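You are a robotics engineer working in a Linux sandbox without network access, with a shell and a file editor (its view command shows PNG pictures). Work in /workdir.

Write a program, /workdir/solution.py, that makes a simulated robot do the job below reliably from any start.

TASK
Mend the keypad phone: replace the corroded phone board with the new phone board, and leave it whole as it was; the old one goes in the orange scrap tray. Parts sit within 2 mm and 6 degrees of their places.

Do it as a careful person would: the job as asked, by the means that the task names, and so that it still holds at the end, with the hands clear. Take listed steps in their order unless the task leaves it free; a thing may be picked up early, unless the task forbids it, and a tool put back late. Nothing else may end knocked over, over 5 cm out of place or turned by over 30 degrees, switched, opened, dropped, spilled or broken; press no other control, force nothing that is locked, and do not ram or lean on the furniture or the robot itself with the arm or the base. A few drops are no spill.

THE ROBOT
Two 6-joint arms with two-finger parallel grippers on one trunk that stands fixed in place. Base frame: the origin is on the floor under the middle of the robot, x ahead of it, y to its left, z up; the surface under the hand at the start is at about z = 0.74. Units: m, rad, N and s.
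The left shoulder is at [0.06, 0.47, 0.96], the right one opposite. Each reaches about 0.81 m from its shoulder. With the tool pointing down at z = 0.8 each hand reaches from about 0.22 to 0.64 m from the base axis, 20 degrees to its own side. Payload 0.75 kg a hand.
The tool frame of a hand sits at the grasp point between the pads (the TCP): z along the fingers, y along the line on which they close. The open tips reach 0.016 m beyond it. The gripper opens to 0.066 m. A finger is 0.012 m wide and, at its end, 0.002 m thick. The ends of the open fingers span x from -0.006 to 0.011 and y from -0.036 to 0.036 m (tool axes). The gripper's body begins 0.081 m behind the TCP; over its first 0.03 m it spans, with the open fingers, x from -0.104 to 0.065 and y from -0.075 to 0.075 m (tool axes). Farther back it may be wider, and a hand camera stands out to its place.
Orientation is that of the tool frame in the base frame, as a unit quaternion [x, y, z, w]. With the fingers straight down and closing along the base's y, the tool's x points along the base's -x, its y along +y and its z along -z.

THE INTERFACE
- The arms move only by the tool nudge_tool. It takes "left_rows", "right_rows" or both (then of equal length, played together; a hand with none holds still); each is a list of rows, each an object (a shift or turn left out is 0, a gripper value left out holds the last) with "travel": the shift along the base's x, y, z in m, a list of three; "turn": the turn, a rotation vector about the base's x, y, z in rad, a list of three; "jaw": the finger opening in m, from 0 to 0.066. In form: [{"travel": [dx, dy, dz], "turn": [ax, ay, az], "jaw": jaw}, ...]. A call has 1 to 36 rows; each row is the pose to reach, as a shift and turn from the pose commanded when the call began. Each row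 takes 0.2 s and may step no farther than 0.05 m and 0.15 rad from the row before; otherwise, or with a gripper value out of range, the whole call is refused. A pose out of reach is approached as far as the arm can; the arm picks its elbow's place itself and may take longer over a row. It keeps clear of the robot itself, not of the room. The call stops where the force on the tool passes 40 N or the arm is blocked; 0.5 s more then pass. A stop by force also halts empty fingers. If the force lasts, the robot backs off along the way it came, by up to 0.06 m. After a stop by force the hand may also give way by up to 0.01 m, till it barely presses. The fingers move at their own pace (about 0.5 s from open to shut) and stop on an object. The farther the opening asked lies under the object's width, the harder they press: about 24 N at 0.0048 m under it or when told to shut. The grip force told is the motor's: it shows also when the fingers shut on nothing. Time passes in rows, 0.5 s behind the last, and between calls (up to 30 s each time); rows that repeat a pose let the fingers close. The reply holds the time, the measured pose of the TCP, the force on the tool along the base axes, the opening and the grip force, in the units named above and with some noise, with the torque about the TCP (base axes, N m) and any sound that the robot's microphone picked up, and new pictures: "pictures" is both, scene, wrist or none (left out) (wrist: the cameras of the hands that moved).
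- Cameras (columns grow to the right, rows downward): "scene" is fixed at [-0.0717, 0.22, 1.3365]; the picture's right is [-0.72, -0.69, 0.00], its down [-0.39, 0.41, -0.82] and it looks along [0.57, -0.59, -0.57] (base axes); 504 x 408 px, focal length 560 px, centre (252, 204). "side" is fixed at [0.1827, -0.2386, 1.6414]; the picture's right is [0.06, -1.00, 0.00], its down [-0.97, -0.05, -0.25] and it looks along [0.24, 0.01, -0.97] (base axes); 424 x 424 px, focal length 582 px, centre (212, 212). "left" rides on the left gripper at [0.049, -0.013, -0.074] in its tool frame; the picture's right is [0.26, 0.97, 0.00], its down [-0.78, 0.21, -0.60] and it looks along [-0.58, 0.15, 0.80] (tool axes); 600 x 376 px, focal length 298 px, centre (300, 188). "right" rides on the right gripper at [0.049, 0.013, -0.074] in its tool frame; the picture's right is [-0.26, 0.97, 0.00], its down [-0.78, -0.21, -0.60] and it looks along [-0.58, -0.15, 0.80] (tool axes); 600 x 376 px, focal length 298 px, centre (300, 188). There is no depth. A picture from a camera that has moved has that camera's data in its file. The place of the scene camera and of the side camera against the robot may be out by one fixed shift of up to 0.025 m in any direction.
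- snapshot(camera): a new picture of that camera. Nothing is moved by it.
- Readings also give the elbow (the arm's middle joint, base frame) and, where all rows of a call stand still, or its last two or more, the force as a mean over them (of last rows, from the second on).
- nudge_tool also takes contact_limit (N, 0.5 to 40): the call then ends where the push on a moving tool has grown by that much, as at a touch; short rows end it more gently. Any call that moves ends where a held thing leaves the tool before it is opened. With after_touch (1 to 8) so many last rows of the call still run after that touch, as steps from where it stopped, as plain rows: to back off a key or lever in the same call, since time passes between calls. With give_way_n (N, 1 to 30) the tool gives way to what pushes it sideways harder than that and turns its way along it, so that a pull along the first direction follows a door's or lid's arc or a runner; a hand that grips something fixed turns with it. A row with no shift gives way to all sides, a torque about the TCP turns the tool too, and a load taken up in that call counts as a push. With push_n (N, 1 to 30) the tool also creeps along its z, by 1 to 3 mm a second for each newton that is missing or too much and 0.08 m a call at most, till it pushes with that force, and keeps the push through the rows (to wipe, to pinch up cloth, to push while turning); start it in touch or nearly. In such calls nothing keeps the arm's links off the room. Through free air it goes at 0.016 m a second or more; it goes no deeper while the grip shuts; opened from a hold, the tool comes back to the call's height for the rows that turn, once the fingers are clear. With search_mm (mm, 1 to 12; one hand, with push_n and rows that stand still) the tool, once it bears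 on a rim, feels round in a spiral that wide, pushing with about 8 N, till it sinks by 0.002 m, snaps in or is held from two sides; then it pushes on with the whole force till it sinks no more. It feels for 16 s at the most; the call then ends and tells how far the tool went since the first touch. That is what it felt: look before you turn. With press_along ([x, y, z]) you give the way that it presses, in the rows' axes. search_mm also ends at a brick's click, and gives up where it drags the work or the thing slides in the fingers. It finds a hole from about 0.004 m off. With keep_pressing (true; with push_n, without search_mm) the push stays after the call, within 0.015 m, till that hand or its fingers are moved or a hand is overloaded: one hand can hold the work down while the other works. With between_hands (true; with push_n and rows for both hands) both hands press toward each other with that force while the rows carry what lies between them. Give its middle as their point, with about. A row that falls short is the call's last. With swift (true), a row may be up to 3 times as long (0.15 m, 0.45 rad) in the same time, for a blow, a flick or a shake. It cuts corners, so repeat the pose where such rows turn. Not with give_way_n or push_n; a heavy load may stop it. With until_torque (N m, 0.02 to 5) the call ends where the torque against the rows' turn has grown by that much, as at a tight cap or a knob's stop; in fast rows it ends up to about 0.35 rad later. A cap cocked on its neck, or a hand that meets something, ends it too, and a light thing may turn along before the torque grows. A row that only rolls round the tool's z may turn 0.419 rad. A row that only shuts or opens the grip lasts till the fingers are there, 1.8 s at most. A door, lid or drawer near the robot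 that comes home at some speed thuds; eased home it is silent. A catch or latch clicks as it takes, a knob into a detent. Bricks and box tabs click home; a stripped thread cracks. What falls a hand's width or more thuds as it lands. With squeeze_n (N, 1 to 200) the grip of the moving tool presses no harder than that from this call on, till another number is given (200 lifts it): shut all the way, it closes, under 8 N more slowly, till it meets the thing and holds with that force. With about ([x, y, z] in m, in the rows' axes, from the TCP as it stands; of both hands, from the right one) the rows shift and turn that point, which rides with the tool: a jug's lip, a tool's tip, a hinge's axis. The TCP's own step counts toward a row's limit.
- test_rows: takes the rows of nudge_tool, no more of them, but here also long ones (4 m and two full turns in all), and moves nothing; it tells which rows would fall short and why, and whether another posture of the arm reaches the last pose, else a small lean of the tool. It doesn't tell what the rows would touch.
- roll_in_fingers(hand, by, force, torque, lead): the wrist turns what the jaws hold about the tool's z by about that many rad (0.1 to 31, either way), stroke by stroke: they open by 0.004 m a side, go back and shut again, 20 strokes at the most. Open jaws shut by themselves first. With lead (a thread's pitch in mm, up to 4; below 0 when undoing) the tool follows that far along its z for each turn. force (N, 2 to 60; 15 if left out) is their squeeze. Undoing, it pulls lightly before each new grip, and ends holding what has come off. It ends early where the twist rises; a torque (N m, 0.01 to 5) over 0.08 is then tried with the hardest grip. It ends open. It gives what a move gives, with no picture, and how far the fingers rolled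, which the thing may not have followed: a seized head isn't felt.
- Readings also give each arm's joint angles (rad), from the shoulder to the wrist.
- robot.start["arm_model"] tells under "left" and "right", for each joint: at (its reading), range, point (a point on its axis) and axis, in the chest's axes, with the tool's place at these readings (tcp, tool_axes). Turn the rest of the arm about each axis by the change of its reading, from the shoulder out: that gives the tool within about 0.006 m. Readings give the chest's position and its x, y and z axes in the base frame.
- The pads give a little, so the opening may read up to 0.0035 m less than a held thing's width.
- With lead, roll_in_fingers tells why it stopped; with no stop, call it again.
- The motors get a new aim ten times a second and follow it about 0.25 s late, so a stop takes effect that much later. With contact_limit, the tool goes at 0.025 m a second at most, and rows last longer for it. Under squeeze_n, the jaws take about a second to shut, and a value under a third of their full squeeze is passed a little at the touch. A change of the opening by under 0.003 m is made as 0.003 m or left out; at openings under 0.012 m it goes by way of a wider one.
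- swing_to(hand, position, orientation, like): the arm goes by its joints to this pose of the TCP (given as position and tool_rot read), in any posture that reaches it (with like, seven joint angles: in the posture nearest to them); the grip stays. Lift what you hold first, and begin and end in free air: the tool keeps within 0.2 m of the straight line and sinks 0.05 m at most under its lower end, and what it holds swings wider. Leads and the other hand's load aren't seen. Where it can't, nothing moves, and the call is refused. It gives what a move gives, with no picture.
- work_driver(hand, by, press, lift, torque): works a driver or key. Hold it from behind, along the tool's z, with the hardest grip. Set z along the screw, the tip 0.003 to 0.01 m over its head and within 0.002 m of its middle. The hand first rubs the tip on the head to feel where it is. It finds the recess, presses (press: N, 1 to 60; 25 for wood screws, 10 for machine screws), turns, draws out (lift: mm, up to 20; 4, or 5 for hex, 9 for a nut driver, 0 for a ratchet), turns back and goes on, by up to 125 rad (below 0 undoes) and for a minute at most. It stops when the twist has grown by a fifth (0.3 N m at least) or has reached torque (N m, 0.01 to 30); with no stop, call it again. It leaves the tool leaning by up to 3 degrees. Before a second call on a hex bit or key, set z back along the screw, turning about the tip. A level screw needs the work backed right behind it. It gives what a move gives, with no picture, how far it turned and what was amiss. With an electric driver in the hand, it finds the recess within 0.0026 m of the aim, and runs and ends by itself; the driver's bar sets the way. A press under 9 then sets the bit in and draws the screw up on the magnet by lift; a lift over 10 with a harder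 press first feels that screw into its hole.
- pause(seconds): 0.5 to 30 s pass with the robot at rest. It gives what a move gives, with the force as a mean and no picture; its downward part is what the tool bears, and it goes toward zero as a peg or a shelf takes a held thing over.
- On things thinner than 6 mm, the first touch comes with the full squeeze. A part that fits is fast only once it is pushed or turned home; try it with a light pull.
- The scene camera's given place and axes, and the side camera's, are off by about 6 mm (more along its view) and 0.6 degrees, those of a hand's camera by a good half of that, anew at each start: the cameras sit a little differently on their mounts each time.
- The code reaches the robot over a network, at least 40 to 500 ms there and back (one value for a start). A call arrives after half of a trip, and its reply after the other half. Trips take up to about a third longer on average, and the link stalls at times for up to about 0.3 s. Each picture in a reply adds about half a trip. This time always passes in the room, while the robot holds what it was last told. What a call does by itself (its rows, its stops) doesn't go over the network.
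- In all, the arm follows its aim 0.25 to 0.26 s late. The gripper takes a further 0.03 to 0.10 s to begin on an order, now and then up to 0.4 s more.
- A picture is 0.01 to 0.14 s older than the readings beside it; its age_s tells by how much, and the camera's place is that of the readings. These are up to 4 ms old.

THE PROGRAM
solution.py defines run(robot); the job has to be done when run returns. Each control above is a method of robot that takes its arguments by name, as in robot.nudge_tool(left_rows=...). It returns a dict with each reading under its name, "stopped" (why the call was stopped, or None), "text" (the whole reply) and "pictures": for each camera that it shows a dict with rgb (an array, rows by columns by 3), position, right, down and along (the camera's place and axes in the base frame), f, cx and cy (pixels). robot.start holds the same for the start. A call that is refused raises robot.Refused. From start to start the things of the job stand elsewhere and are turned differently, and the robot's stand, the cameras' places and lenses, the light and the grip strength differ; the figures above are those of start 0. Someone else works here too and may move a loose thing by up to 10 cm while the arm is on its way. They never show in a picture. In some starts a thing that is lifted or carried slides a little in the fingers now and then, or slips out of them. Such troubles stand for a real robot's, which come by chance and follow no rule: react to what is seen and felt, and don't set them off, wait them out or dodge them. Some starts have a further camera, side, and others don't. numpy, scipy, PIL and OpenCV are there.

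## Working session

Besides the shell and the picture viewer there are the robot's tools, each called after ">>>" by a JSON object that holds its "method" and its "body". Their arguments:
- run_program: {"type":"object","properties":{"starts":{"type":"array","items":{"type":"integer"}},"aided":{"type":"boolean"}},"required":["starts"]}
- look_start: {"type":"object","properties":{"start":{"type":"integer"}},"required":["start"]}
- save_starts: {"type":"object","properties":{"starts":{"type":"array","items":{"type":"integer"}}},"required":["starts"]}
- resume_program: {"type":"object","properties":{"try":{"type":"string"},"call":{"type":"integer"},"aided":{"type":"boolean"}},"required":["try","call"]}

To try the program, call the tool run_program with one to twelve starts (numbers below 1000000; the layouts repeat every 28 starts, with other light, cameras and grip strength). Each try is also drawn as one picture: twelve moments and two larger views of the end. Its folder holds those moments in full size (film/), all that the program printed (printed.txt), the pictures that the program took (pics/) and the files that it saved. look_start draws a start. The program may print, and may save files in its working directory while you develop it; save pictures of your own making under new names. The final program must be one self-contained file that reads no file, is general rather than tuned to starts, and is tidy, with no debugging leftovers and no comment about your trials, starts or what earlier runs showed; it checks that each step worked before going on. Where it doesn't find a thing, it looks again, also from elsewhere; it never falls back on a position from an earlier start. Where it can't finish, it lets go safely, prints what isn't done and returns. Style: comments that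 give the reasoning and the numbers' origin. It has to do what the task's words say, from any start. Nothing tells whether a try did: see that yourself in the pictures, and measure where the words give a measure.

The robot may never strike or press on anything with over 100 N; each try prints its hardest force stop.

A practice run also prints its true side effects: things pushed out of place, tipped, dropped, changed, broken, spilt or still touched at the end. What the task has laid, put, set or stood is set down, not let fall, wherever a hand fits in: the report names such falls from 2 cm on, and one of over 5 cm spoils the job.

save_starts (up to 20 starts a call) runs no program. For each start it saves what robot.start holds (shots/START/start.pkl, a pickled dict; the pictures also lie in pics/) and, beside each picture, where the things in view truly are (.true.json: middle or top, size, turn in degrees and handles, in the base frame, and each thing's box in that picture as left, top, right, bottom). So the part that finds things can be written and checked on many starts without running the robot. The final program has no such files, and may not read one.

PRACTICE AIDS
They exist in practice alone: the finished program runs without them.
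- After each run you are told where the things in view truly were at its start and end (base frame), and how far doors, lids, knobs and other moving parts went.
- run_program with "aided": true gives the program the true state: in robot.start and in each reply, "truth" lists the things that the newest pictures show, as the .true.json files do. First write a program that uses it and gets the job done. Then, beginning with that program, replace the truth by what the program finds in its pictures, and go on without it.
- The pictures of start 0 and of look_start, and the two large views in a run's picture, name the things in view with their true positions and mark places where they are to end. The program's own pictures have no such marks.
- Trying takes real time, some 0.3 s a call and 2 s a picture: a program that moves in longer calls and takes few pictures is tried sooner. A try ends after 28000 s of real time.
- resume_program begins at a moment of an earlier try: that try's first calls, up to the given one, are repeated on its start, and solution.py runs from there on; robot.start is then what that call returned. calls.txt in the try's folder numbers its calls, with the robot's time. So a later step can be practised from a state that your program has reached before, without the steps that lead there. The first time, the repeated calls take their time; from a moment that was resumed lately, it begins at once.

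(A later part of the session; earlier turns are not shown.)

View /workdir/runs/024_start11/film.png

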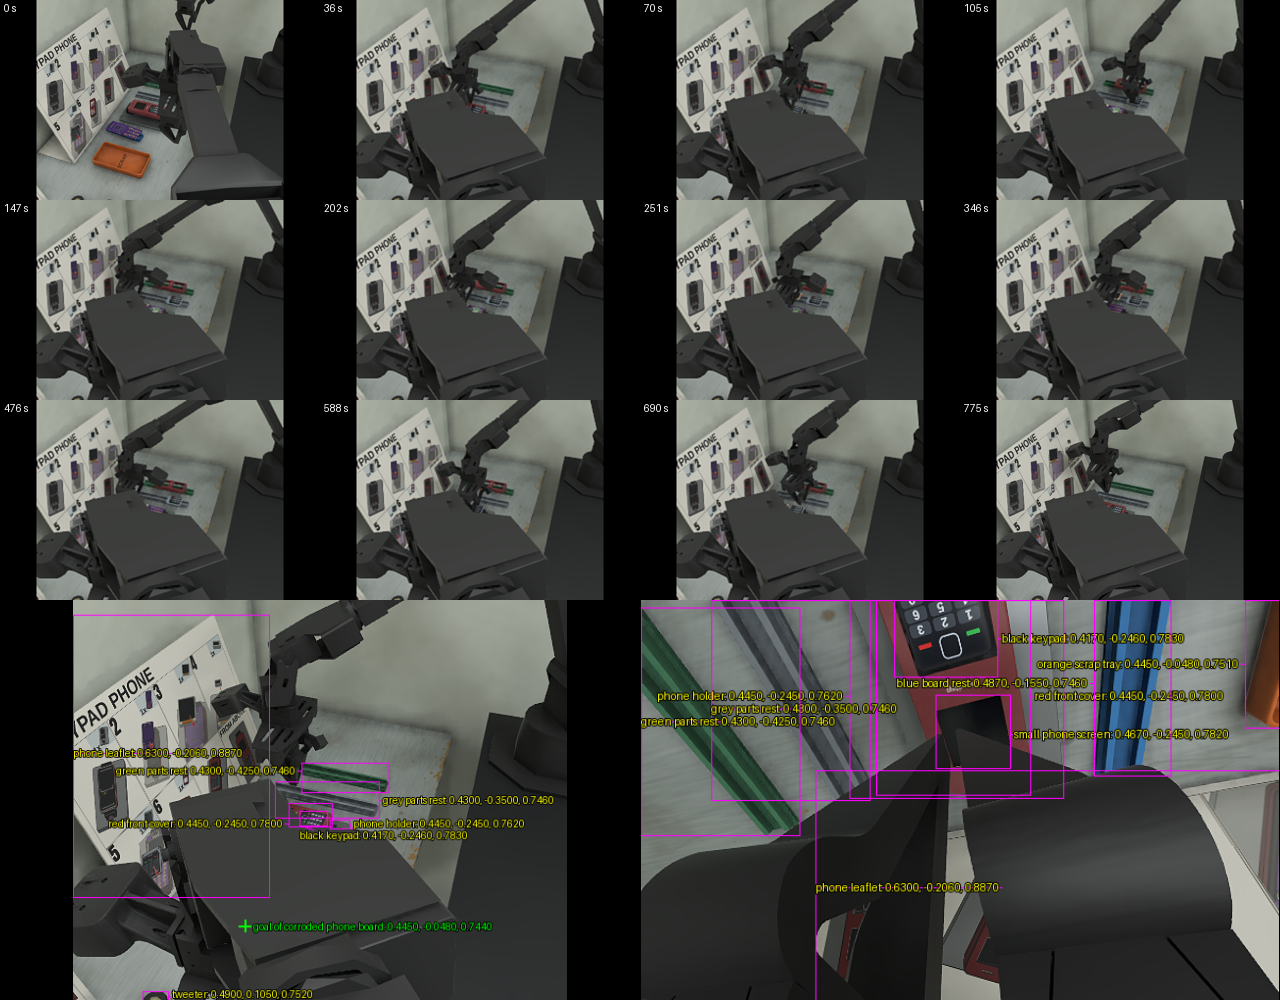

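```bash
cd /workdir && ls && wc -l src/*.py dev_run.py && cat src/job.py
```

```text
__pycache__
build.sh
dev_base.py
dev_ctl.py
dev_run.py
dev_x1.py
dev_x2.py
dev_x3.py
dev_x4.py
dev_x5.py
dev_x6.py
pics
runs
shots
solution.py
src
src_v1
src_v2
start0
tools
view
  259 src/arm.py
  125 src/bench.py
  295 src/geom.py
  544 src/job.py
  201 src/models.py
   56 src/models0.py
  129 dev_run.py
 1609 total


# ---------------------------------------------------------------- the job
# Heights over the table for crossing it. The phone, the tallest thing, stands
# 46.6 mm high, and the arm strays up to 4 mm from a path.
CARRY, EMPTY, SEEK, SURVEY = 54 * MM, 70 * MM, 130 * MM, 190 * MM
ROUGH, FINE = spread(3, 3, 1.5, 2), spread(2, 1, 0.3, 2)
# From these places of the hand the wrist camera sees the whole of the bench.
OUTLOOKS = ((0.37, -0.15), (0.37, -0.33), (0.37, -0.1), (0.37, -0.42), (0.41, -0.24), (0.33, -0.2), (0.41, -0.02))
# A descent that meets something ends at this force (N); friction shows up to 5.
GUARD = 12


def upright(a):
    """The level pose with the same origin and yaw."""
    return pose(a[:3, 3], (0, 0, yaw_of(a)))


class Job(Eyes):
    def __init__(self, robot):
        super().__init__(robot)
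        self.old, self.new, self.screen, self.earpiece, self.keypad, self.cover = make_parts()
        self.on_board = (self.screen, self.earpiece, self.keypad)
        self.phone = Thing("phone", shell_edges(), (-84, 84, 48, 0, 37))
        self.phone.load = {part: part.seat for part in (self.old, *self.on_board, self.cover)}
        self.green = Thing("green rest", rest_edges(GREEN, 100), (-100, 100, 15, 0, 12))
        self.grey = Thing("grey rest", rest_edges(DARK, 100), (-100, 100, 15, 0, 12), tint=(patch(-95, 95, 11, 10), colourless))
        self.blue = Thing("blue rest", rest_edges(BLUE, 62), (-62, 62, 15, 0, 12))
        self.tray = Thing("scrap tray", tray_edges(), (-75, 75, 37.5, 0, 22), tint=(patch(-68, 68, 33, 4), orange))
        self.table = TABLE
        self.leaflet = math.inf
        self.removed, self.fitted = [], []
        self.inspected, self.snapped = None, False

    # ---- getting about

    def room(self, hand):
        """How far the gripper's body and its load stay from the leaflet, which leans back by 23 degrees."""
        points = carry(hand, block(-62, 108, 75, 97, 97))
        if self.held:
            points = np.r_[points, carry(hand @ self.hand_part, self.held.corners)]
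        return np.min(self.leaflet + 0.42 * (points[:, 2] - self.table) - points[:, 0])

    def lowest(self, hand):
        """The height of the lowest corner of the held part, with the hand at this pose."""
        return carry(hand @ self.hand_part, self.held.corners)[:, 2].min()

    def travel(self, goal, height=EMPTY):
        """Go up, then across to over the goal, so that nothing is swept aside."""
        arm = self.arm
        goal = arm.within_reach(raised(goal, self.table + height - goal[2, 3]))
        if self.held:
            goal = raised(goal, self.table + CARRY - self.lowest(goal))
        goal = arm.within_reach(shifted(goal, (min(self.room(goal), 0), 0, 0)))
        roll = arm.solve(goal)[ROLL]
        rise = goal[2, 3] - arm.hand()[2, 3]
        if self.held:
            rise = max(rise, self.table + CARRY - self.lowest(arm.hand()))
        if rise > 3 * MM:
            arm.move(arm.within_reach(raised(arm.hand(), rise)), pace=0.01)
        if abs(roll - arm.aim[ROLL]) > 1.5:
            # The gripper's body sweeps a circle of 0.13 m, so roll well short of the leaflet.
            arm.move(shifted(arm.hand(), (min(self.leaflet - 0.14 - arm.hand()[0, 3], 0), 0, 0.01)))
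            arm.roll_to(np.clip(roll, -2.9, 2.9))
        if rise < -20 * MM:
            arm.move(arm.within_reach(raised(goal, 20 * MM)))
        arm.move(goal)

    def clear_left_arm(self):
        shift = np.array([0.28, 0.22, 1.0]) - self.robot.start["left_position"]
        rows = [{"travel": (shift * k / 10).tolist()} for k in range(1, 11)]
        self.robot.nudge_tool(left_rows=rows, pictures="none")

    def look_from(self, x, y):
        self.arm.move(self.arm.within_reach(pose((x, y, TABLE + SURVEY))), jaw=OPEN)
        self.look()

    def scan_for(self, thing, height=0.0):
        """Search the newest picture, from high over the table, for a thing that lies along x."""
        thing.pose = pose((0.46, self.arm.hand()[1, 3], self.table + height))
        return self.measure(thing, spread(3, 6, 2, 2), 0.16, 25 * DEG)

    def calibrate(self):
        """Measure the camera's place on the hand, and the hand's true attitude.

        If the hand is turned about z against its reading, the phone seems to
        shift across the way that the hand goes between two pictures.
        """
        mounts, last = [], None
        for place in OUTLOOKS:
            self.look_from(*place)
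            mounts.append(self.measure_mount())
            self.hand_cam = inv(max(mounts, key=lambda fit: fit.hits).pose)
            if not self.scan_for(self.phone):
                continue
            self.level_by_phone()
            now = np.array([complex(*a[:2, 3]) for a in (self.arm.hand(), self.phone.pose)])
            if last is not None:
                went, seemed = now - last
                ratio = went / (went - seemed)
                if abs(went) > 0.08 and abs(abs(ratio) - 1) < 0.04:
                    self.arm.correct((0, 0, np.angle(ratio)))
                    return
            last = now
        raise Mishap("the phone is not found")

    def survey(self):
        missing = {self.phone: 0, self.new: 12 * MM - self.new.bottom, self.grey: 0, self.green: 0, self.tray: 0}
        for place in (None, *OUTLOOKS[2:]):
            if place:
                self.look_from(*place)
            for thing, height in list(missing.items()):
                if self.scan_for(thing, height):
                    thing.pose = upright(thing.pose)
                    del missing[thing]
            if not missing:
                # The leaflet's foot stands 0.102 to 0.125 m behind the middle of the phone.
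                self.leaflet = self.phone.pose[0, 3] + 0.102
                self.blue.pose = self.new.pose @ at_mm(4.5, 0, self.new.bottom / MM - 12)
                return
        raise Mishap("not found: " + ", ".join(thing.name for thing in missing))

    def level_by_phone(self):
        self.level_by(self.phone)
        self.table = self.phone.pose[2, 3]

    def spot(self, thing, doubt, span, turn):
        """Measure a thing. What lies on it may have been moved; in the phone it mostly has not."""
        if thing is self.phone and thing.load and self.measure(thing, doubt, span, turn):
            return True
        return self.measure(thing, doubt, span, turn, without=thing.load)

    def visit(self, thing, stand):
        """Bring the hand over the place that stand() gives in a thing's frame, and measure the thing."""
        for _ in range(4):
            expected = thing.pose
            self.travel(upright(expected) @ stand())
            self.look()
            if not self.spot(thing, ROUGH, 15 * MM, 8 * DEG):
                self.seek(thing)
            elif np.linalg.norm(gap(expected, thing.pose)[:2]) < 15 * MM:
                return
        raise Mishap(f"the {thing.name} is not seen from near by")

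    def seek(self, thing):
        """Look around for a thing that was moved or has fallen."""
        last, begin = upright(thing.pose), self.arm.hand()
        levels, turns = [last[2, 3]], [30 * DEG]
        if isinstance(thing, Part):
            # It may lie on the table, on a rest or on the phone, turned any way.
            levels = [self.table - thing.bottom + level * MM for level in (0, 12, 39)]
            turns.append(math.pi)
        for turn in turns:
            for shift in ((0, 0), (-40, 70), (-40, -70), (-100, 0), (60, 0), (-100, 90), (-100, -90), (50, 90), (50, -90)):
                self.travel(shifted(begin, upright(begin)[:3, :2] @ shift * MM), SEEK)
                self.look()
                for level in levels:
                    thing.pose = raised(last, level - last[2, 3])
                    if self.spot(thing, spread(3, 6, 5, 3), 0.12, turn):
                        return
        thing.pose = last
        raise Mishap(f"the {thing.name} is not found")

    # ---- taking and setting down

    def facing(self, part):
        """The hand's pose in a part's frame for gripping it.

        That is upright and the usual way round if it can be. Else the hand may
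        pitch, which keeps the pads flat and lowers a corner of each finger.
        """
        for pitch in (0, 10, -10, 20, -20, 30, -30):
            for yaw in (part.facing, part.facing + math.pi):
                facing = at_mm(z=3.5 * abs(pitch) * DEG, yaw=yaw) @ pose(turn=(0, pitch * DEG, 0))
                goal = part.pose @ facing
                if self.arm.solve(raised(goal, 20 * MM)) is not None and self.room(goal) > 0:
                    return facing
        raise Mishap(f"the {part.name} lies where the hand cannot take it")

    def locate(self, part):
        """Bring the empty hand over a part, wherever it is now."""
        phone = self.phone
        if part in phone.load:
            part.pose = phone.pose @ phone.load[part]
            self.visit(phone, lambda: phone.load[part] @ self.facing(part))
            self.level_by_phone()
            part.pose = phone.pose @ phone.load[part]
            if self.measure(part, FINE, 3 * MM, 5 * DEG):
                return
            del phone.load[part]
        self.visit(part, lambda: self.facing(part))

    def sight(self, part, span=0.0):
        """Look at a part under the fingers; in the phone, the phone gives its height."""
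        self.look()
        if part in self.phone.load:
            spot = inv(self.phone.pose) @ part.pose
            self.measure(self.phone, FINE)
            part.pose = self.phone.pose @ spot
        if not self.measure(part, FINE, span, 5 * DEG):
            raise Mishap(f"the {part.name} is not seen under the fingers")

    def close_on(self, part, facing):
        arm = self.arm
        for _ in range(5):
            arm.settle(part.pose @ facing, xy=0.6 * MM, z=0.35 * MM)
            arm.relax()
            self.sight(part)
            if np.all(abs(gap(arm.hand(), part.pose @ facing)[:3]) < (1.2 * MM, 0.7 * MM, 0.5 * MM)):
                break
        arm.jaws(0, squeeze_n=part.squeeze)
        if not self.grips(part):
            raise Mishap(f"the fingers did not close on the {part.name}")
        self.held, self.hand_part = part, inv(arm.hand()) @ part.pose

    def pick(self, part, squarely=False):
        """Grip a part that the hand is over, and lift it off its guides."""
        arm = self.arm
        facing, hover = self.facing(part), part.top + 4 * MM
        arm.move(raised(part.pose @ facing, hover + 2 * MM), jaw=part.width + 9 * MM, pace=0.01, contact_limit=GUARD)
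        self.sight(part, 3 * MM)
        arm.settle(raised(part.pose @ facing, hover), xy=1 * MM)
        arm.move(raised(part.pose @ facing, 1.5 * MM), pace=0.003)
        self.close_on(part, facing)
        for _ in range(3 * squarely):
            # Met by one finger first, a part rocks on its rails; let go, it lies flat again.
            lying = part.pose
            self.look()
            if abs(turn_of(inv(lying) @ part.pose)[0]) < 1.3 * DEG:
                break
            part.pose, self.held = lying, None
            arm.jaws(part.width + 6 * MM)
            self.sight(part, 3 * MM)
            self.close_on(part, facing)
        start = arm.hand()
        for height in (4 * MM, 8 * MM):
            arm.move(raised(start, height), pace=0.002)
        for host in (self.phone, self.green, self.grey, self.blue):
            host.load.pop(part, None)
        self.look()

    def lower(self, force, most):
        """Sink on until something bears the hand; in free air the arm shows up to 1.6 N."""
        for _ in range(round(most / (1.5 * MM))):
            if self.arm.bearing() > force:
                return
            self.arm.deepen(1.5 * MM)
        raise Mishap("the hand meets nothing where it should")

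    def let_go(self):
        """Open and rise. Opened by 7 mm in the tray, the fingers' sloping backs would wedge in it."""
        part, self.held = self.held, None
        part.pose = self.arm.hand() @ self.hand_part
        self.arm.relax()
        self.arm.jaws(part.width + (3.5 if part is self.old else 9) * MM)
        self.arm.move(raised(self.arm.hand(), part.top + 8 * MM), pace=0.003)

    def bringing(self, place):
        """The hand's pose that brings its load to a place, leaning by 8 degrees at most."""
        goal = place @ inv(self.hand_part)
        lean = np.cross(goal[:3, 2], (0, 0, 1))
        goal = shifted(goal, np.r_[0, 0, 0, lean * (1 - 8 * DEG / max(np.linalg.norm(lean), 8 * DEG))])
        return shifted(goal, (min(self.room(goal), 0), 0, 0))

    def set_down(self, place):
        """Carry the held part to a place, and lower it by feel."""
        arm = self.arm
        goal = arm.within_reach(raised(self.bringing(place), 10 * MM))
        goal = raised(goal, place[2, 3] + self.held.bottom - self.lowest(goal))
        self.travel(goal)
        arm.move(shifted(goal, arm.arc() * 9 * MM), pace=0.01, contact_limit=GUARD)
        arm.settle(shifted(goal, arm.arc() * 4 * MM), xy=1 * MM, turn=1 * DEG, along=arm.arc())
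        arm.sink(3 * MM)
        self.lower(2.2, 30 * MM)
        self.let_go()

    def bare_place(self, part):
        """A place on the table near the phone, with room for the fingers around it."""
        def clearance(place):
            things = (self.phone, self.green, self.grey, self.tray, self.new)
            return min(np.linalg.norm((abs(carry(inv(t.pose), place[:3, 3])) - abs(t.corners).max(0))[:2].clip(0))
                       for t in things)
        places = [upright(self.phone.pose) @ at_mm(x, y, -part.bottom / MM)
                  for x in (-110, -135, -160) for y in (-40, -65, 40, 65, -90, 90)]
        return max(places, key=lambda place: min(clearance(place), 24 * MM))

    def in_tray(self, part):
        """The tray's floor measures about 140 x 68 inside its walls of 18."""
        if not self.spot(self.tray, ROUGH, 15 * MM, 8 * DEG):
            return False
        return np.all(abs(carry(inv(self.tray.pose) @ part.pose, part.corners)) < (76 * MM, 38 * MM, 24 * MM))

    def lay_aside(self, part):
        """Set the held part down on its rest; the old board goes in the tray."""
        # The host, the place along it and the height of what bears the part (mm).
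        host, x, level = {self.cover: (self.green, -10, 12), self.keypad: (self.grey, -50, 12),
                          self.earpiece: (None, 0, 0), self.screen: (self.grey, 25, 12),
                          self.old: (self.tray, -4.5, 4), self.new: (self.blue, -4.5, 12)}[part]
        if host:
            spot = at_mm(x, 0, level - part.bottom / MM)
            # A held board hides what is under it, so that is viewed from aside.
            aside = at_mm(-30, 55) if part in (self.old, self.new) else np.eye(4)
            self.visit(host, lambda: spot @ at_mm(yaw=yaw_of(self.hand_part)) @ aside)
            self.set_down(upright(host.pose) @ spot)
        else:
            self.set_down(self.bare_place(part))
        if part is self.old:
            self.travel(self.arm.hand())
        self.look()
        if not self.measure(part, ROUGH, 8 * MM, 5 * DEG) or (part is self.old and not self.in_tray(part)):
            raise Mishap(f"the {part.name} is not where it was set down")
        if host:
            host.load[part] = inv(upright(host.pose)) @ part.pose

    def remove(self, part):
        """Take a part out of the phone and lay it aside."""
        if not self.held:
            self.locate(part)
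            if part is self.old and part not in self.phone.load and self.in_tray(part):
                return
            self.pick(part)
        self.lay_aside(part)

    # ---- fitting

    def home(self, part):
        """Where a part belongs in the phone. The board, which has play, guides two of them."""
        if part in (self.screen, self.earpiece):
            return self.phone.load[self.new] @ inv(self.new.seat) @ part.seat
        return part.seat

    def seated(self, part):
        """Whether a part is down in its guides; seen from one end of the phone, it reads up to 1.4 mm aside."""
        off = inv(self.phone.pose @ self.home(part)) @ part.pose
        proud = np.max(carry(off, part.corners)[:, 2] - part.corners[:, 2])
        if self.held is self.new:
            proud -= 1.5 * MM  # a finger may land on the shell's rim when the board is already on its pins
        return proud < part.proud and np.all(abs(off[:2, 3]) < (1.3 if self.held else 2) * MM)

    def inspect(self, facing):
        """With the hand empty, measure the shell and each part in it from one end.

        A part that does not lie in its seat no longer counts as fitted.
        """
        phone = self.phone
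        self.visit(phone, lambda: at_mm(yaw=facing) @ at_mm(-40))
        self.measure(phone, spread(1, 1, 1, 1), without=phone.load)
        self.level_by_phone()
        astray = []
        for part in [self.cover] if self.cover in phone.load else list(phone.load):
            part.pose = phone.pose @ (self.home(part) if part in self.fitted else phone.load[part])
            eye = (inv(phone.pose) @ self.camera())[:3, 3]
            above = [carry(spot, other.corners) for other, spot in phone.load.items() if part is self.new is not other]
            edges = moved(uncovered(moved(part.edges, self.home(part)), eye, above), inv(self.home(part)))
            fit = self.match(part, edges, part.pose, spread(2, 0.3, 0.3, 2) if above else spread(2, 1, 2, 2), 3 * MM, 3 * DEG)
            if fit:
                part.pose = self.camera() @ fit.pose
                phone.load[part] = inv(phone.pose) @ part.pose
            if part in self.fitted and not above and not (fit and self.seated(part)):
                self.fitted.remove(part)
                astray.append(part.name)
        if astray:
            raise Mishap("not in its seat: " + ", ".join(astray))
        self.inspected = facing

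    def study_pins(self):
        """Measure the empty shell from where the board will be held.

        The board hides nearly all of it, so the readings have to lead it in;
        in the same posture they repeat to 0.3 mm.
        """
        self.arm.move(raised(self.phone.pose @ self.new.seat @ at_mm(yaw=self.new.facing), 11 * MM), pace=0.01)
        self.look()
        if not self.measure(self.phone, spread(1, 1, 0.2, 0.5)):
            raise Mishap("the empty shell is not seen")

    def see_seat(self, part):
        phone = self.phone
        self.look()
        if part is self.new:
            fit = self.match(phone, self.edges_of(phone), phone.pose, spread(0.4, 0.4, 0.1, 0.2))
            seen = fit is not None
        else:
            seen = self.measure(phone, FINE, without=(phone,) if part in (self.screen, self.earpiece) else ())
        if not seen:
            raise Mishap(f"the seat of the {part.name} is not seen")

    def line_up(self, part, bias):
        """Hold the part 2 mm over its guides, on the arc that leads into them; gives its height."""
        arm = self.arm
        for _ in range(5):
            self.see_seat(part)
            arc = arm.arc()
            entry = self.phone.pose @ self.home(part) @ at_mm(*bias, part.guides / MM)
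            off = gap(entry, part.pose)
            if np.all(abs(np.r_[off[:2] - arc[:2] * off[2], off[2:]]) < (0.5 * MM, 0.5 * MM, 3.5 * MM, *[1 * DEG] * 3)):
                break
            goal = shifted(entry, arc * 2 * MM) @ inv(self.hand_part)
            arm.settle(goal, xy=1.5 * MM, turn=0.45 * DEG, along=arc, tries=4)
            arm.settle(goal, xy=0.3 * MM, z=1 * MM, turn=0.9 * DEG, along=arc)
        return gap(entry, arm.hand() @ self.hand_part)[2]

    def check_grip(self, part):
        """A part that has slid or turned in the fingers has to be taken anew."""
        part_hand = inv(self.hand_part)
        ends = carry(part_hand, block(-4.75, 4.75, part.width / MM / 2, 0, 0))
        turn = np.linalg.norm(turn_of(at_mm(yaw=part.facing) @ part_hand))
        if ends[:, 2].min() < -part.slack or turn > 6 * DEG or abs(part_hand[0, 3]) > 5 * MM:
            raise Mishap(f"the {part.name} has shifted in the fingers")

    def goes_in(self, part, bias):
        """Lower the part on its seat. If it stops on a guide, slide it toward the middle."""
        arm = self.arm
        arm.sink(self.line_up(part, bias) + 1.5 * MM)
        for attempt in range(4):
            self.lower(3.5, 18 * MM)
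            self.see_seat(part)
            if self.seated(part):
                return True
            # Friction under the part takes up to 2 mm of the aim.
            miss = gap(part.pose, self.phone.pose @ self.home(part) @ at_mm(*bias))[:2]
            if attempt < 3:
                arm.slide(miss * (1 + (0.5 + 0.7 * attempt) * MM / np.linalg.norm(miss)))
        return False

    def insert(self, part):
        arm, phone = self.arm, self.phone
        self.check_grip(part)
        if part is self.new:
            self.travel(phone.pose @ part.seat @ inv(self.hand_part))
        else:
            self.visit(phone, lambda: self.home(part) @ inv(self.hand_part))
        self.check_grip(part)
        arm.move(raised(phone.pose @ self.home(part) @ inv(self.hand_part), part.guides + 5 * MM), pace=0.004)
        # The keypad's edge passes close by a bar of the board that has no lead-in.
        # So the board is pushed to the far end of its play, and the keypad is aimed short.
        aim = (-0.4 * (part is self.keypad), 0)
        for bias in ((0, 0), (0, 0), (-0.8, 0), (0.8, 0), (0, 0.8), (0, -0.8)):
            if self.goes_in(part, np.add(aim, bias)):
                break
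            clear = (phone.pose @ self.home(part))[2, 3] + part.bottom + part.guides + 4 * MM
            arm.move(raised(arm.hand(), max(clear - self.lowest(arm.hand()), 4 * MM)), pace=0.002)
            self.check_grip(part)
        else:
            raise Mishap(f"the {part.name} does not go into its seat")
        if part is self.new:
            arm.slide(phone.pose[:3, 0] * 2.5 * MM)
        self.let_go()
        phone.load[part] = inv(phone.pose) @ part.pose

    def fit(self, part):
        """Bring a part to its seat in the phone, and see that it lies there."""
        if self.inspected != part.facing:
            self.inspect(part.facing)
        if part is self.new and part not in self.phone.load:
            self.study_pins()
        self.locate(part)
        self.pick(part, squarely=True)
        self.insert(part)
        self.fitted.append(part)
        self.inspect(part.facing)

    def snap_home(self, cover):
        """Press with the shut fingers on the bridge between the cover's windows, clear of the keys.

        Such tabs take 6 to 24 N, and between the fingers the cover slides from 19 N on.
        """
        arm = self.arm
        if self.inspected is None:
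            self.inspect(cover.facing)
        bridge = at_mm(-2, 0, cover.top / MM)
        arm.move(raised(cover.pose @ bridge, 14 * MM), jaw=12 * MM, pace=0.01)
        self.sight(cover, 3 * MM)
        arm.jaws(3 * MM)
        arm.settle(shifted(cover.pose @ bridge, arm.arc() * 3 * MM), xy=0.8 * MM, along=arm.arc())
        arm.sink(4 * MM)
        self.lower(3.5, 15 * MM)
        arm.sounds.clear()
        for _ in range(24):
            arm.press(1.5 * MM)
            if arm.sounds or arm.bearing() > 24:
                break
        self.snapped = bool(arm.sounds)
        arm.move(raised(arm.hand(), 15 * MM), pace=0.003)
        if not self.snapped:
            # It comes off again, so that what lies under it is seen. The earpiece's
            # height does not show in a picture, so that is put in anew.
            self.removed.remove(cover)
            self.fitted = [part for part in self.fitted if part not in (cover, self.earpiece)]
            raise Mishap("the front cover does not snap home")

    # ---- the steps, and what to do when one fails

    def next_step(self):
        """The parts come out from the top down, and go back in from the bottom up."""
        for part in (self.cover, self.keypad, self.earpiece, self.screen, self.old):
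            if part not in self.removed:
                return self.remove, part
        for part in (self.new, *self.on_board, self.cover):
            if part not in self.fitted:
                return self.fit, part
        return None if self.snapped else (self.snap_home, self.cover)

    def recover(self, action, part):
        """Get ready to try again. A part on its way in is laid aside for a new grip."""
        arm = self.arm
        self.inspected = None
        arm.relax()
        if self.held and self.grips(self.held):
            if action == self.fit:
                self.lay_aside(self.held)
            return
        if self.held:
            part, self.held = self.held, None
            part.pose = arm.hand() @ self.hand_part
        if arm.width() < part.width + 3 * MM and action != self.snap_home:
            arm.jaws(part.width + 3.5 * MM)
        self.travel(arm.hand())

    def bring(self, action, part):
        failures = 0
        while True:
            try:
                if failures:
                    self.recover(action, part)
                    if self.next_step() != (action, part):
                        return
                action(part)
                if action == self.remove:
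                    self.removed.append(part)
                return
            except Mishap as mishap:
                print(mishap)
                failures += 1
                if failures == 8:
                    raise

    def prepare(self):
        self.clear_left_arm()
        self.calibrate()
        self.survey()

    def finish(self):
        self.arm.move(raised(self.arm.hand(), 0.05))
```

```bash
cd /workdir && cat dev_run.py && cat tools/s.sh tools/o.sh && ls runs | tail -12
```

```text
# ======== dev wrapper
import pickle,sys,traceback,os,time
np.set_printoptions(suppress=True,linewidth=200,precision=2)
OUT=open('out.txt','w')
def say(*a): print(*a,file=OUT,flush=True)
def s6(T):
    s=six(T) if np.ndim(T)==2 else T
    return '[%s|%s]'%(' '.join('%.1f'%v for v in s[:3]*1e3),' '.join('%.1f'%v for v in s[3:]/DEG))
class Rec:
    def __init__(s,robot): s.r=robot;s.start=robot.start;s.Refused=robot.Refused;s.log=[];s.n0=0;s.pic=None
    def __getattr__(s,n):
        def f(*a,**k):
            r=getattr(s.r,n)(*a,**k);s.log.append((n,k,{a:b for a,b in r.items() if a!='pictures'}))
            if r.get('pictures'): s.pic=r['pictures']
            if r.get('heard') or r.get('stopped'): say('   !!',s.n0+len(s.log),r.get('heard'),r.get('stopped'))
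            return r
        return f
SHOTS=[];J=None
def N(): return J.robot.n0+len(J.robot.log)
def chain():
    f=sys._getframe(2);o=[]
    while f:
        n=f.f_code.co_name
        if n in('bring','run'):break
        if n=='<lambda>' or n=='<genexpr>': f=f.f_back;continue
        if not n.startswith('w_'):o.append(n)
        f=f.f_back
    return '<'.join(o[:3])
def wrap(cls,name):
    def deco(g):
        orig=getattr(cls,name)
        def w_(s,*a,**k): return g(orig,s,*a,**k)
        setattr(cls,name,w_)
    return deco
_V=View.__init__
def w_init(s,p):
    _V(s,p)
    if J is not None: SHOTS.append(dict(tag=chain(),pic=dict(p,rgb=np.array(p['rgb'])),hand=J.arm.hand(),read=J.arm.read(),w=J.arm.width(),hand_cam=J.hand_cam,call=N(),fits=[],gain=J.gain))
View.__init__=w_init
FITS=[]
@wrap(Eyes,'accepts')
def w_acc(o,s,th,f,sp):
    r=o(s,th,f,sp);FITS.append((f,r));return r
@wrap(Eyes,'match')
def w_match(o,s,th,edges,guess,*a,**k):
    FITS.clear();t=time.process_time();r=o(s,th,edges,guess,*a,**k)
    f=r or max((f for f,_ in FITS),key=lambda f:f.hits*f.share);T=s.camera()@f.pose
    SHOTS[-1]['fits'].append((edges.astype(np.float32),f.pose,np.packbits(s.view.hidden)));SHOTS[-1]['gain']=s.gain
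    say('  #%d c%d %s %s %d %.2f'%(len(SHOTS)-1,N(),chain(),th.name,f.hits,f.share),'' if r else 'BAD','d',s6(inv(guess)@T),'hand',s6(np.r_[carry(inv(T),s.arm.hand()[:3,3]),turn_of(inv(T)@s.arm.hand()@at_mm(yaw=math.pi*(s.arm.hand()[0,0]*T[0,0]<0)))]),'sd',s6(f.doubt),'%.1fs'%(time.process_time()-t))
    return r
@wrap(Eyes,'measure_mount')
def w_mm(o,s):
    f=o(s);say('  mount',f.hits,s6(HAND_CAM@f.pose));return f
@wrap(Arm,'settle')
def w_settle(o,s,goal,*a,**k):
    n=N();e=gap(goal,s.hand());r=o(s,goal,*a,**k);say('    settle %d calls'%(N()-n),s6(e),'->',s6(gap(goal,s.hand())),'b %.1f'%s.bearing());return r
@wrap(Arm,'move')
def w_move(o,s,goal,*a,**k):
    e=gap(s.hand(),goal);r=o(s,goal,*a,**k);say('    move c%d'%N(),chain(),s6(e),'err',s6(gap(goal,s.hand())),'b %.1f w %.1f'%(s.bearing(),s.width()*1e3));return r
@wrap(Arm,'sink')
def w_sink(o,s,d):
    h=s.hand();r=o(s,d);say('    sink c%d %.1f'%(N(),d*1e3),s6(gap(h,s.hand())),'b %.1f'%s.bearing());return r
@wrap(Arm,'jaws')
def w_jaws(o,s,*a,**k):
    h=s.hand();r=o(s,*a,**k);say('    jaws c%d'%N(),s6(gap(h,s.hand())),'w %.1f g %.1f b %.1f'%(s.width()*1e3,s.reply['right_grasp_force'],s.bearing()));return r
@wrap(Arm,'press')
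def w_press(o,s,d):
    h=s.hand();r=o(s,d);say('    press c%d'%N(),s6(gap(h,s.hand())),'b %.1f'%s.bearing());return r
@wrap(Arm,'deepen')
def w_deepen(o,s,d):
    h=s.hand();r=o(s,d);say('    deepen c%d'%N(),s6(gap(h,s.hand())),'b %.1f'%s.bearing());return r
@wrap(Arm,'slide')
def w_rub(o,s,d):
    h=s.hand();r=o(s,d);say('    slide c%d'%N(),d[:2]*1e3,s6(gap(h,s.hand())),'b %.1f'%s.bearing());return r
@wrap(Arm,'correct')
def w_corr(o,s,t):
    o(s,t)
    if t[2]: say('  YAW %.2f'%(t[2]/DEG))
@wrap(Job,'see_seat')
def w_off(o,s,part):
    r=o(s,part)
    if s.held: say('  OFF c%d'%N(),part.name,s6(inv(s.phone.pose@s.home(part))@part.pose),'b %.1f'%s.arm.bearing())
@wrap(Job,'seated')
def w_seated(o,s,part):
    r=o(s,part);off=inv(s.phone.pose@s.home(part))@part.pose
    say('  SEATED',r,'held' if s.held else 'free','%.2f'%(1e3*np.max(carry(off,part.corners)[:,2]-part.corners[:,2])),part.name,s6(off));return r
_print=print
def print(*a,**k):
    if 'file' not in k: say('PRINT c%d'%N(),*a)
    _print(*[str(x)[:90] for x in a],**k)
def checkpoint(k):
    st={a:(b.pose,{p.name:v for p,v in b.load.items()}) if isinstance(b,Thing) else [p.name for p in b] if isinstance(b,list) else b for a,b in vars(J).items() if a not in('robot','arm','view','held','on_board')}
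    pickle.dump(dict(k=k,n=N(),st=st,aim=J.arm.aim,var=J.arm.aim_variance,lean=J.arm.lean.as_rotvec(),model=J.robot.start['arm_model'],q=J.arm.joints(),clock=J.arm.reply['clock']),open('cp%d.pkl'%k,'wb'))
    say('CHECKPOINT',k,'call',N())
def restore(robot):
    import glob
    q=np.array(robot.start['right_joint angles'])[JOINTS];best=None
    for f in sorted(glob.glob('/workdir/runs/*/cp*.pkl')):
        c=pickle.load(open(f,'rb'));d=abs(c['q']-q).max()+abs(c['clock']-robot.start['clock'])*1e-5
        if best is None or d<=best[0]: best=d,c,f
    say('restore',best[2],best[0]);return best[1]
def run(robot):
    global J
    rec=Rec(robot);k=0;c=None;t0=time.time()
    if robot.start['clock']>1:
        c=restore(robot);robot.start['arm_model']=c['model'];rec.n0=c['n'];k=c['k']
    J=Job(rec)
    try:
        if c:
            names={t.name:t for t in vars(J).values() if isinstance(t,Thing)}
            for a,b in c['st'].items():
                t=getattr(J,a,None)
                if isinstance(t,Thing): t.pose=b[0];t.load={names[n]:v for n,v in b[1].items()}
                else: setattr(J,a,[names[n] for n in b] if isinstance(b,list) else b)
            J.arm.aim=c['aim'];J.arm.aim_variance=c['var'];J.arm.lean=Rotation.from_rotvec(c['lean'])
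        else: J.prepare()
        while (step:=J.next_step()) and k<STOP:
            if not J.held: J.arm.relax();checkpoint(k)
            say('STEP',k,step[1].name);k+=1
            J.bring(*step)
        J.finish()
    except Exception as e:
        say(traceback.format_exc());print('FAILED',repr(e)[:200])
    finally:
        print('calls',N(),'pics',len(SHOTS),'%ds'%(time.time()-t0))
        pickle.dump(SHOTS,open('shots.pkl','wb'));pickle.dump(rec.log,open('log.pkl','wb'))
STOP=24
#!/bin/bash
# summary of runs
for d in /workdir/runs/$1*/; do echo "== $(basename $d)"; grep 'STEP\|!!\|PRINT\|SEATED\|YAW' $d/out.txt | sed 's/-\?\b0\.0\b/0/g' | awk '/STEP/{printf "\n%s%s:",$2,$3;next} /SEATED True free/{if($0!~/cover|board/ && 1){printf " f%.1f",$4;next}} /SEATED/{sub(/ *SEATED /,"");sub(/True/,"T");sub(/False/,"F");sub(/held /,"");sub(/(new board|screen|earpiece|keypad|front cover) /,"");printf " %s;",$0;next} {sub(/^ */,"");printf " <%s>",substr($0,1,70)}'; echo; done
#!/bin/bash
# tools/o.sh RUN [from-pattern] : compact log
f=$(ls -d /workdir/runs/$1*/ | head -1)out.txt
sed -n "/${2:-.}/,\$p" $f | sed 's/ sd \[.*//; s/-\?\b0\.0\b/0/g' | grep -v '^  File\|^    [a-z_A-Z.]*(\|^    [~^]\|^    raise\|^    self' | cut -c1-170
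023_start6
023_start7
023_start8
023_start9
024_start11
024_start12
024_start13
024_start14
024_start15
024_start16
024_start17
024_start18
```

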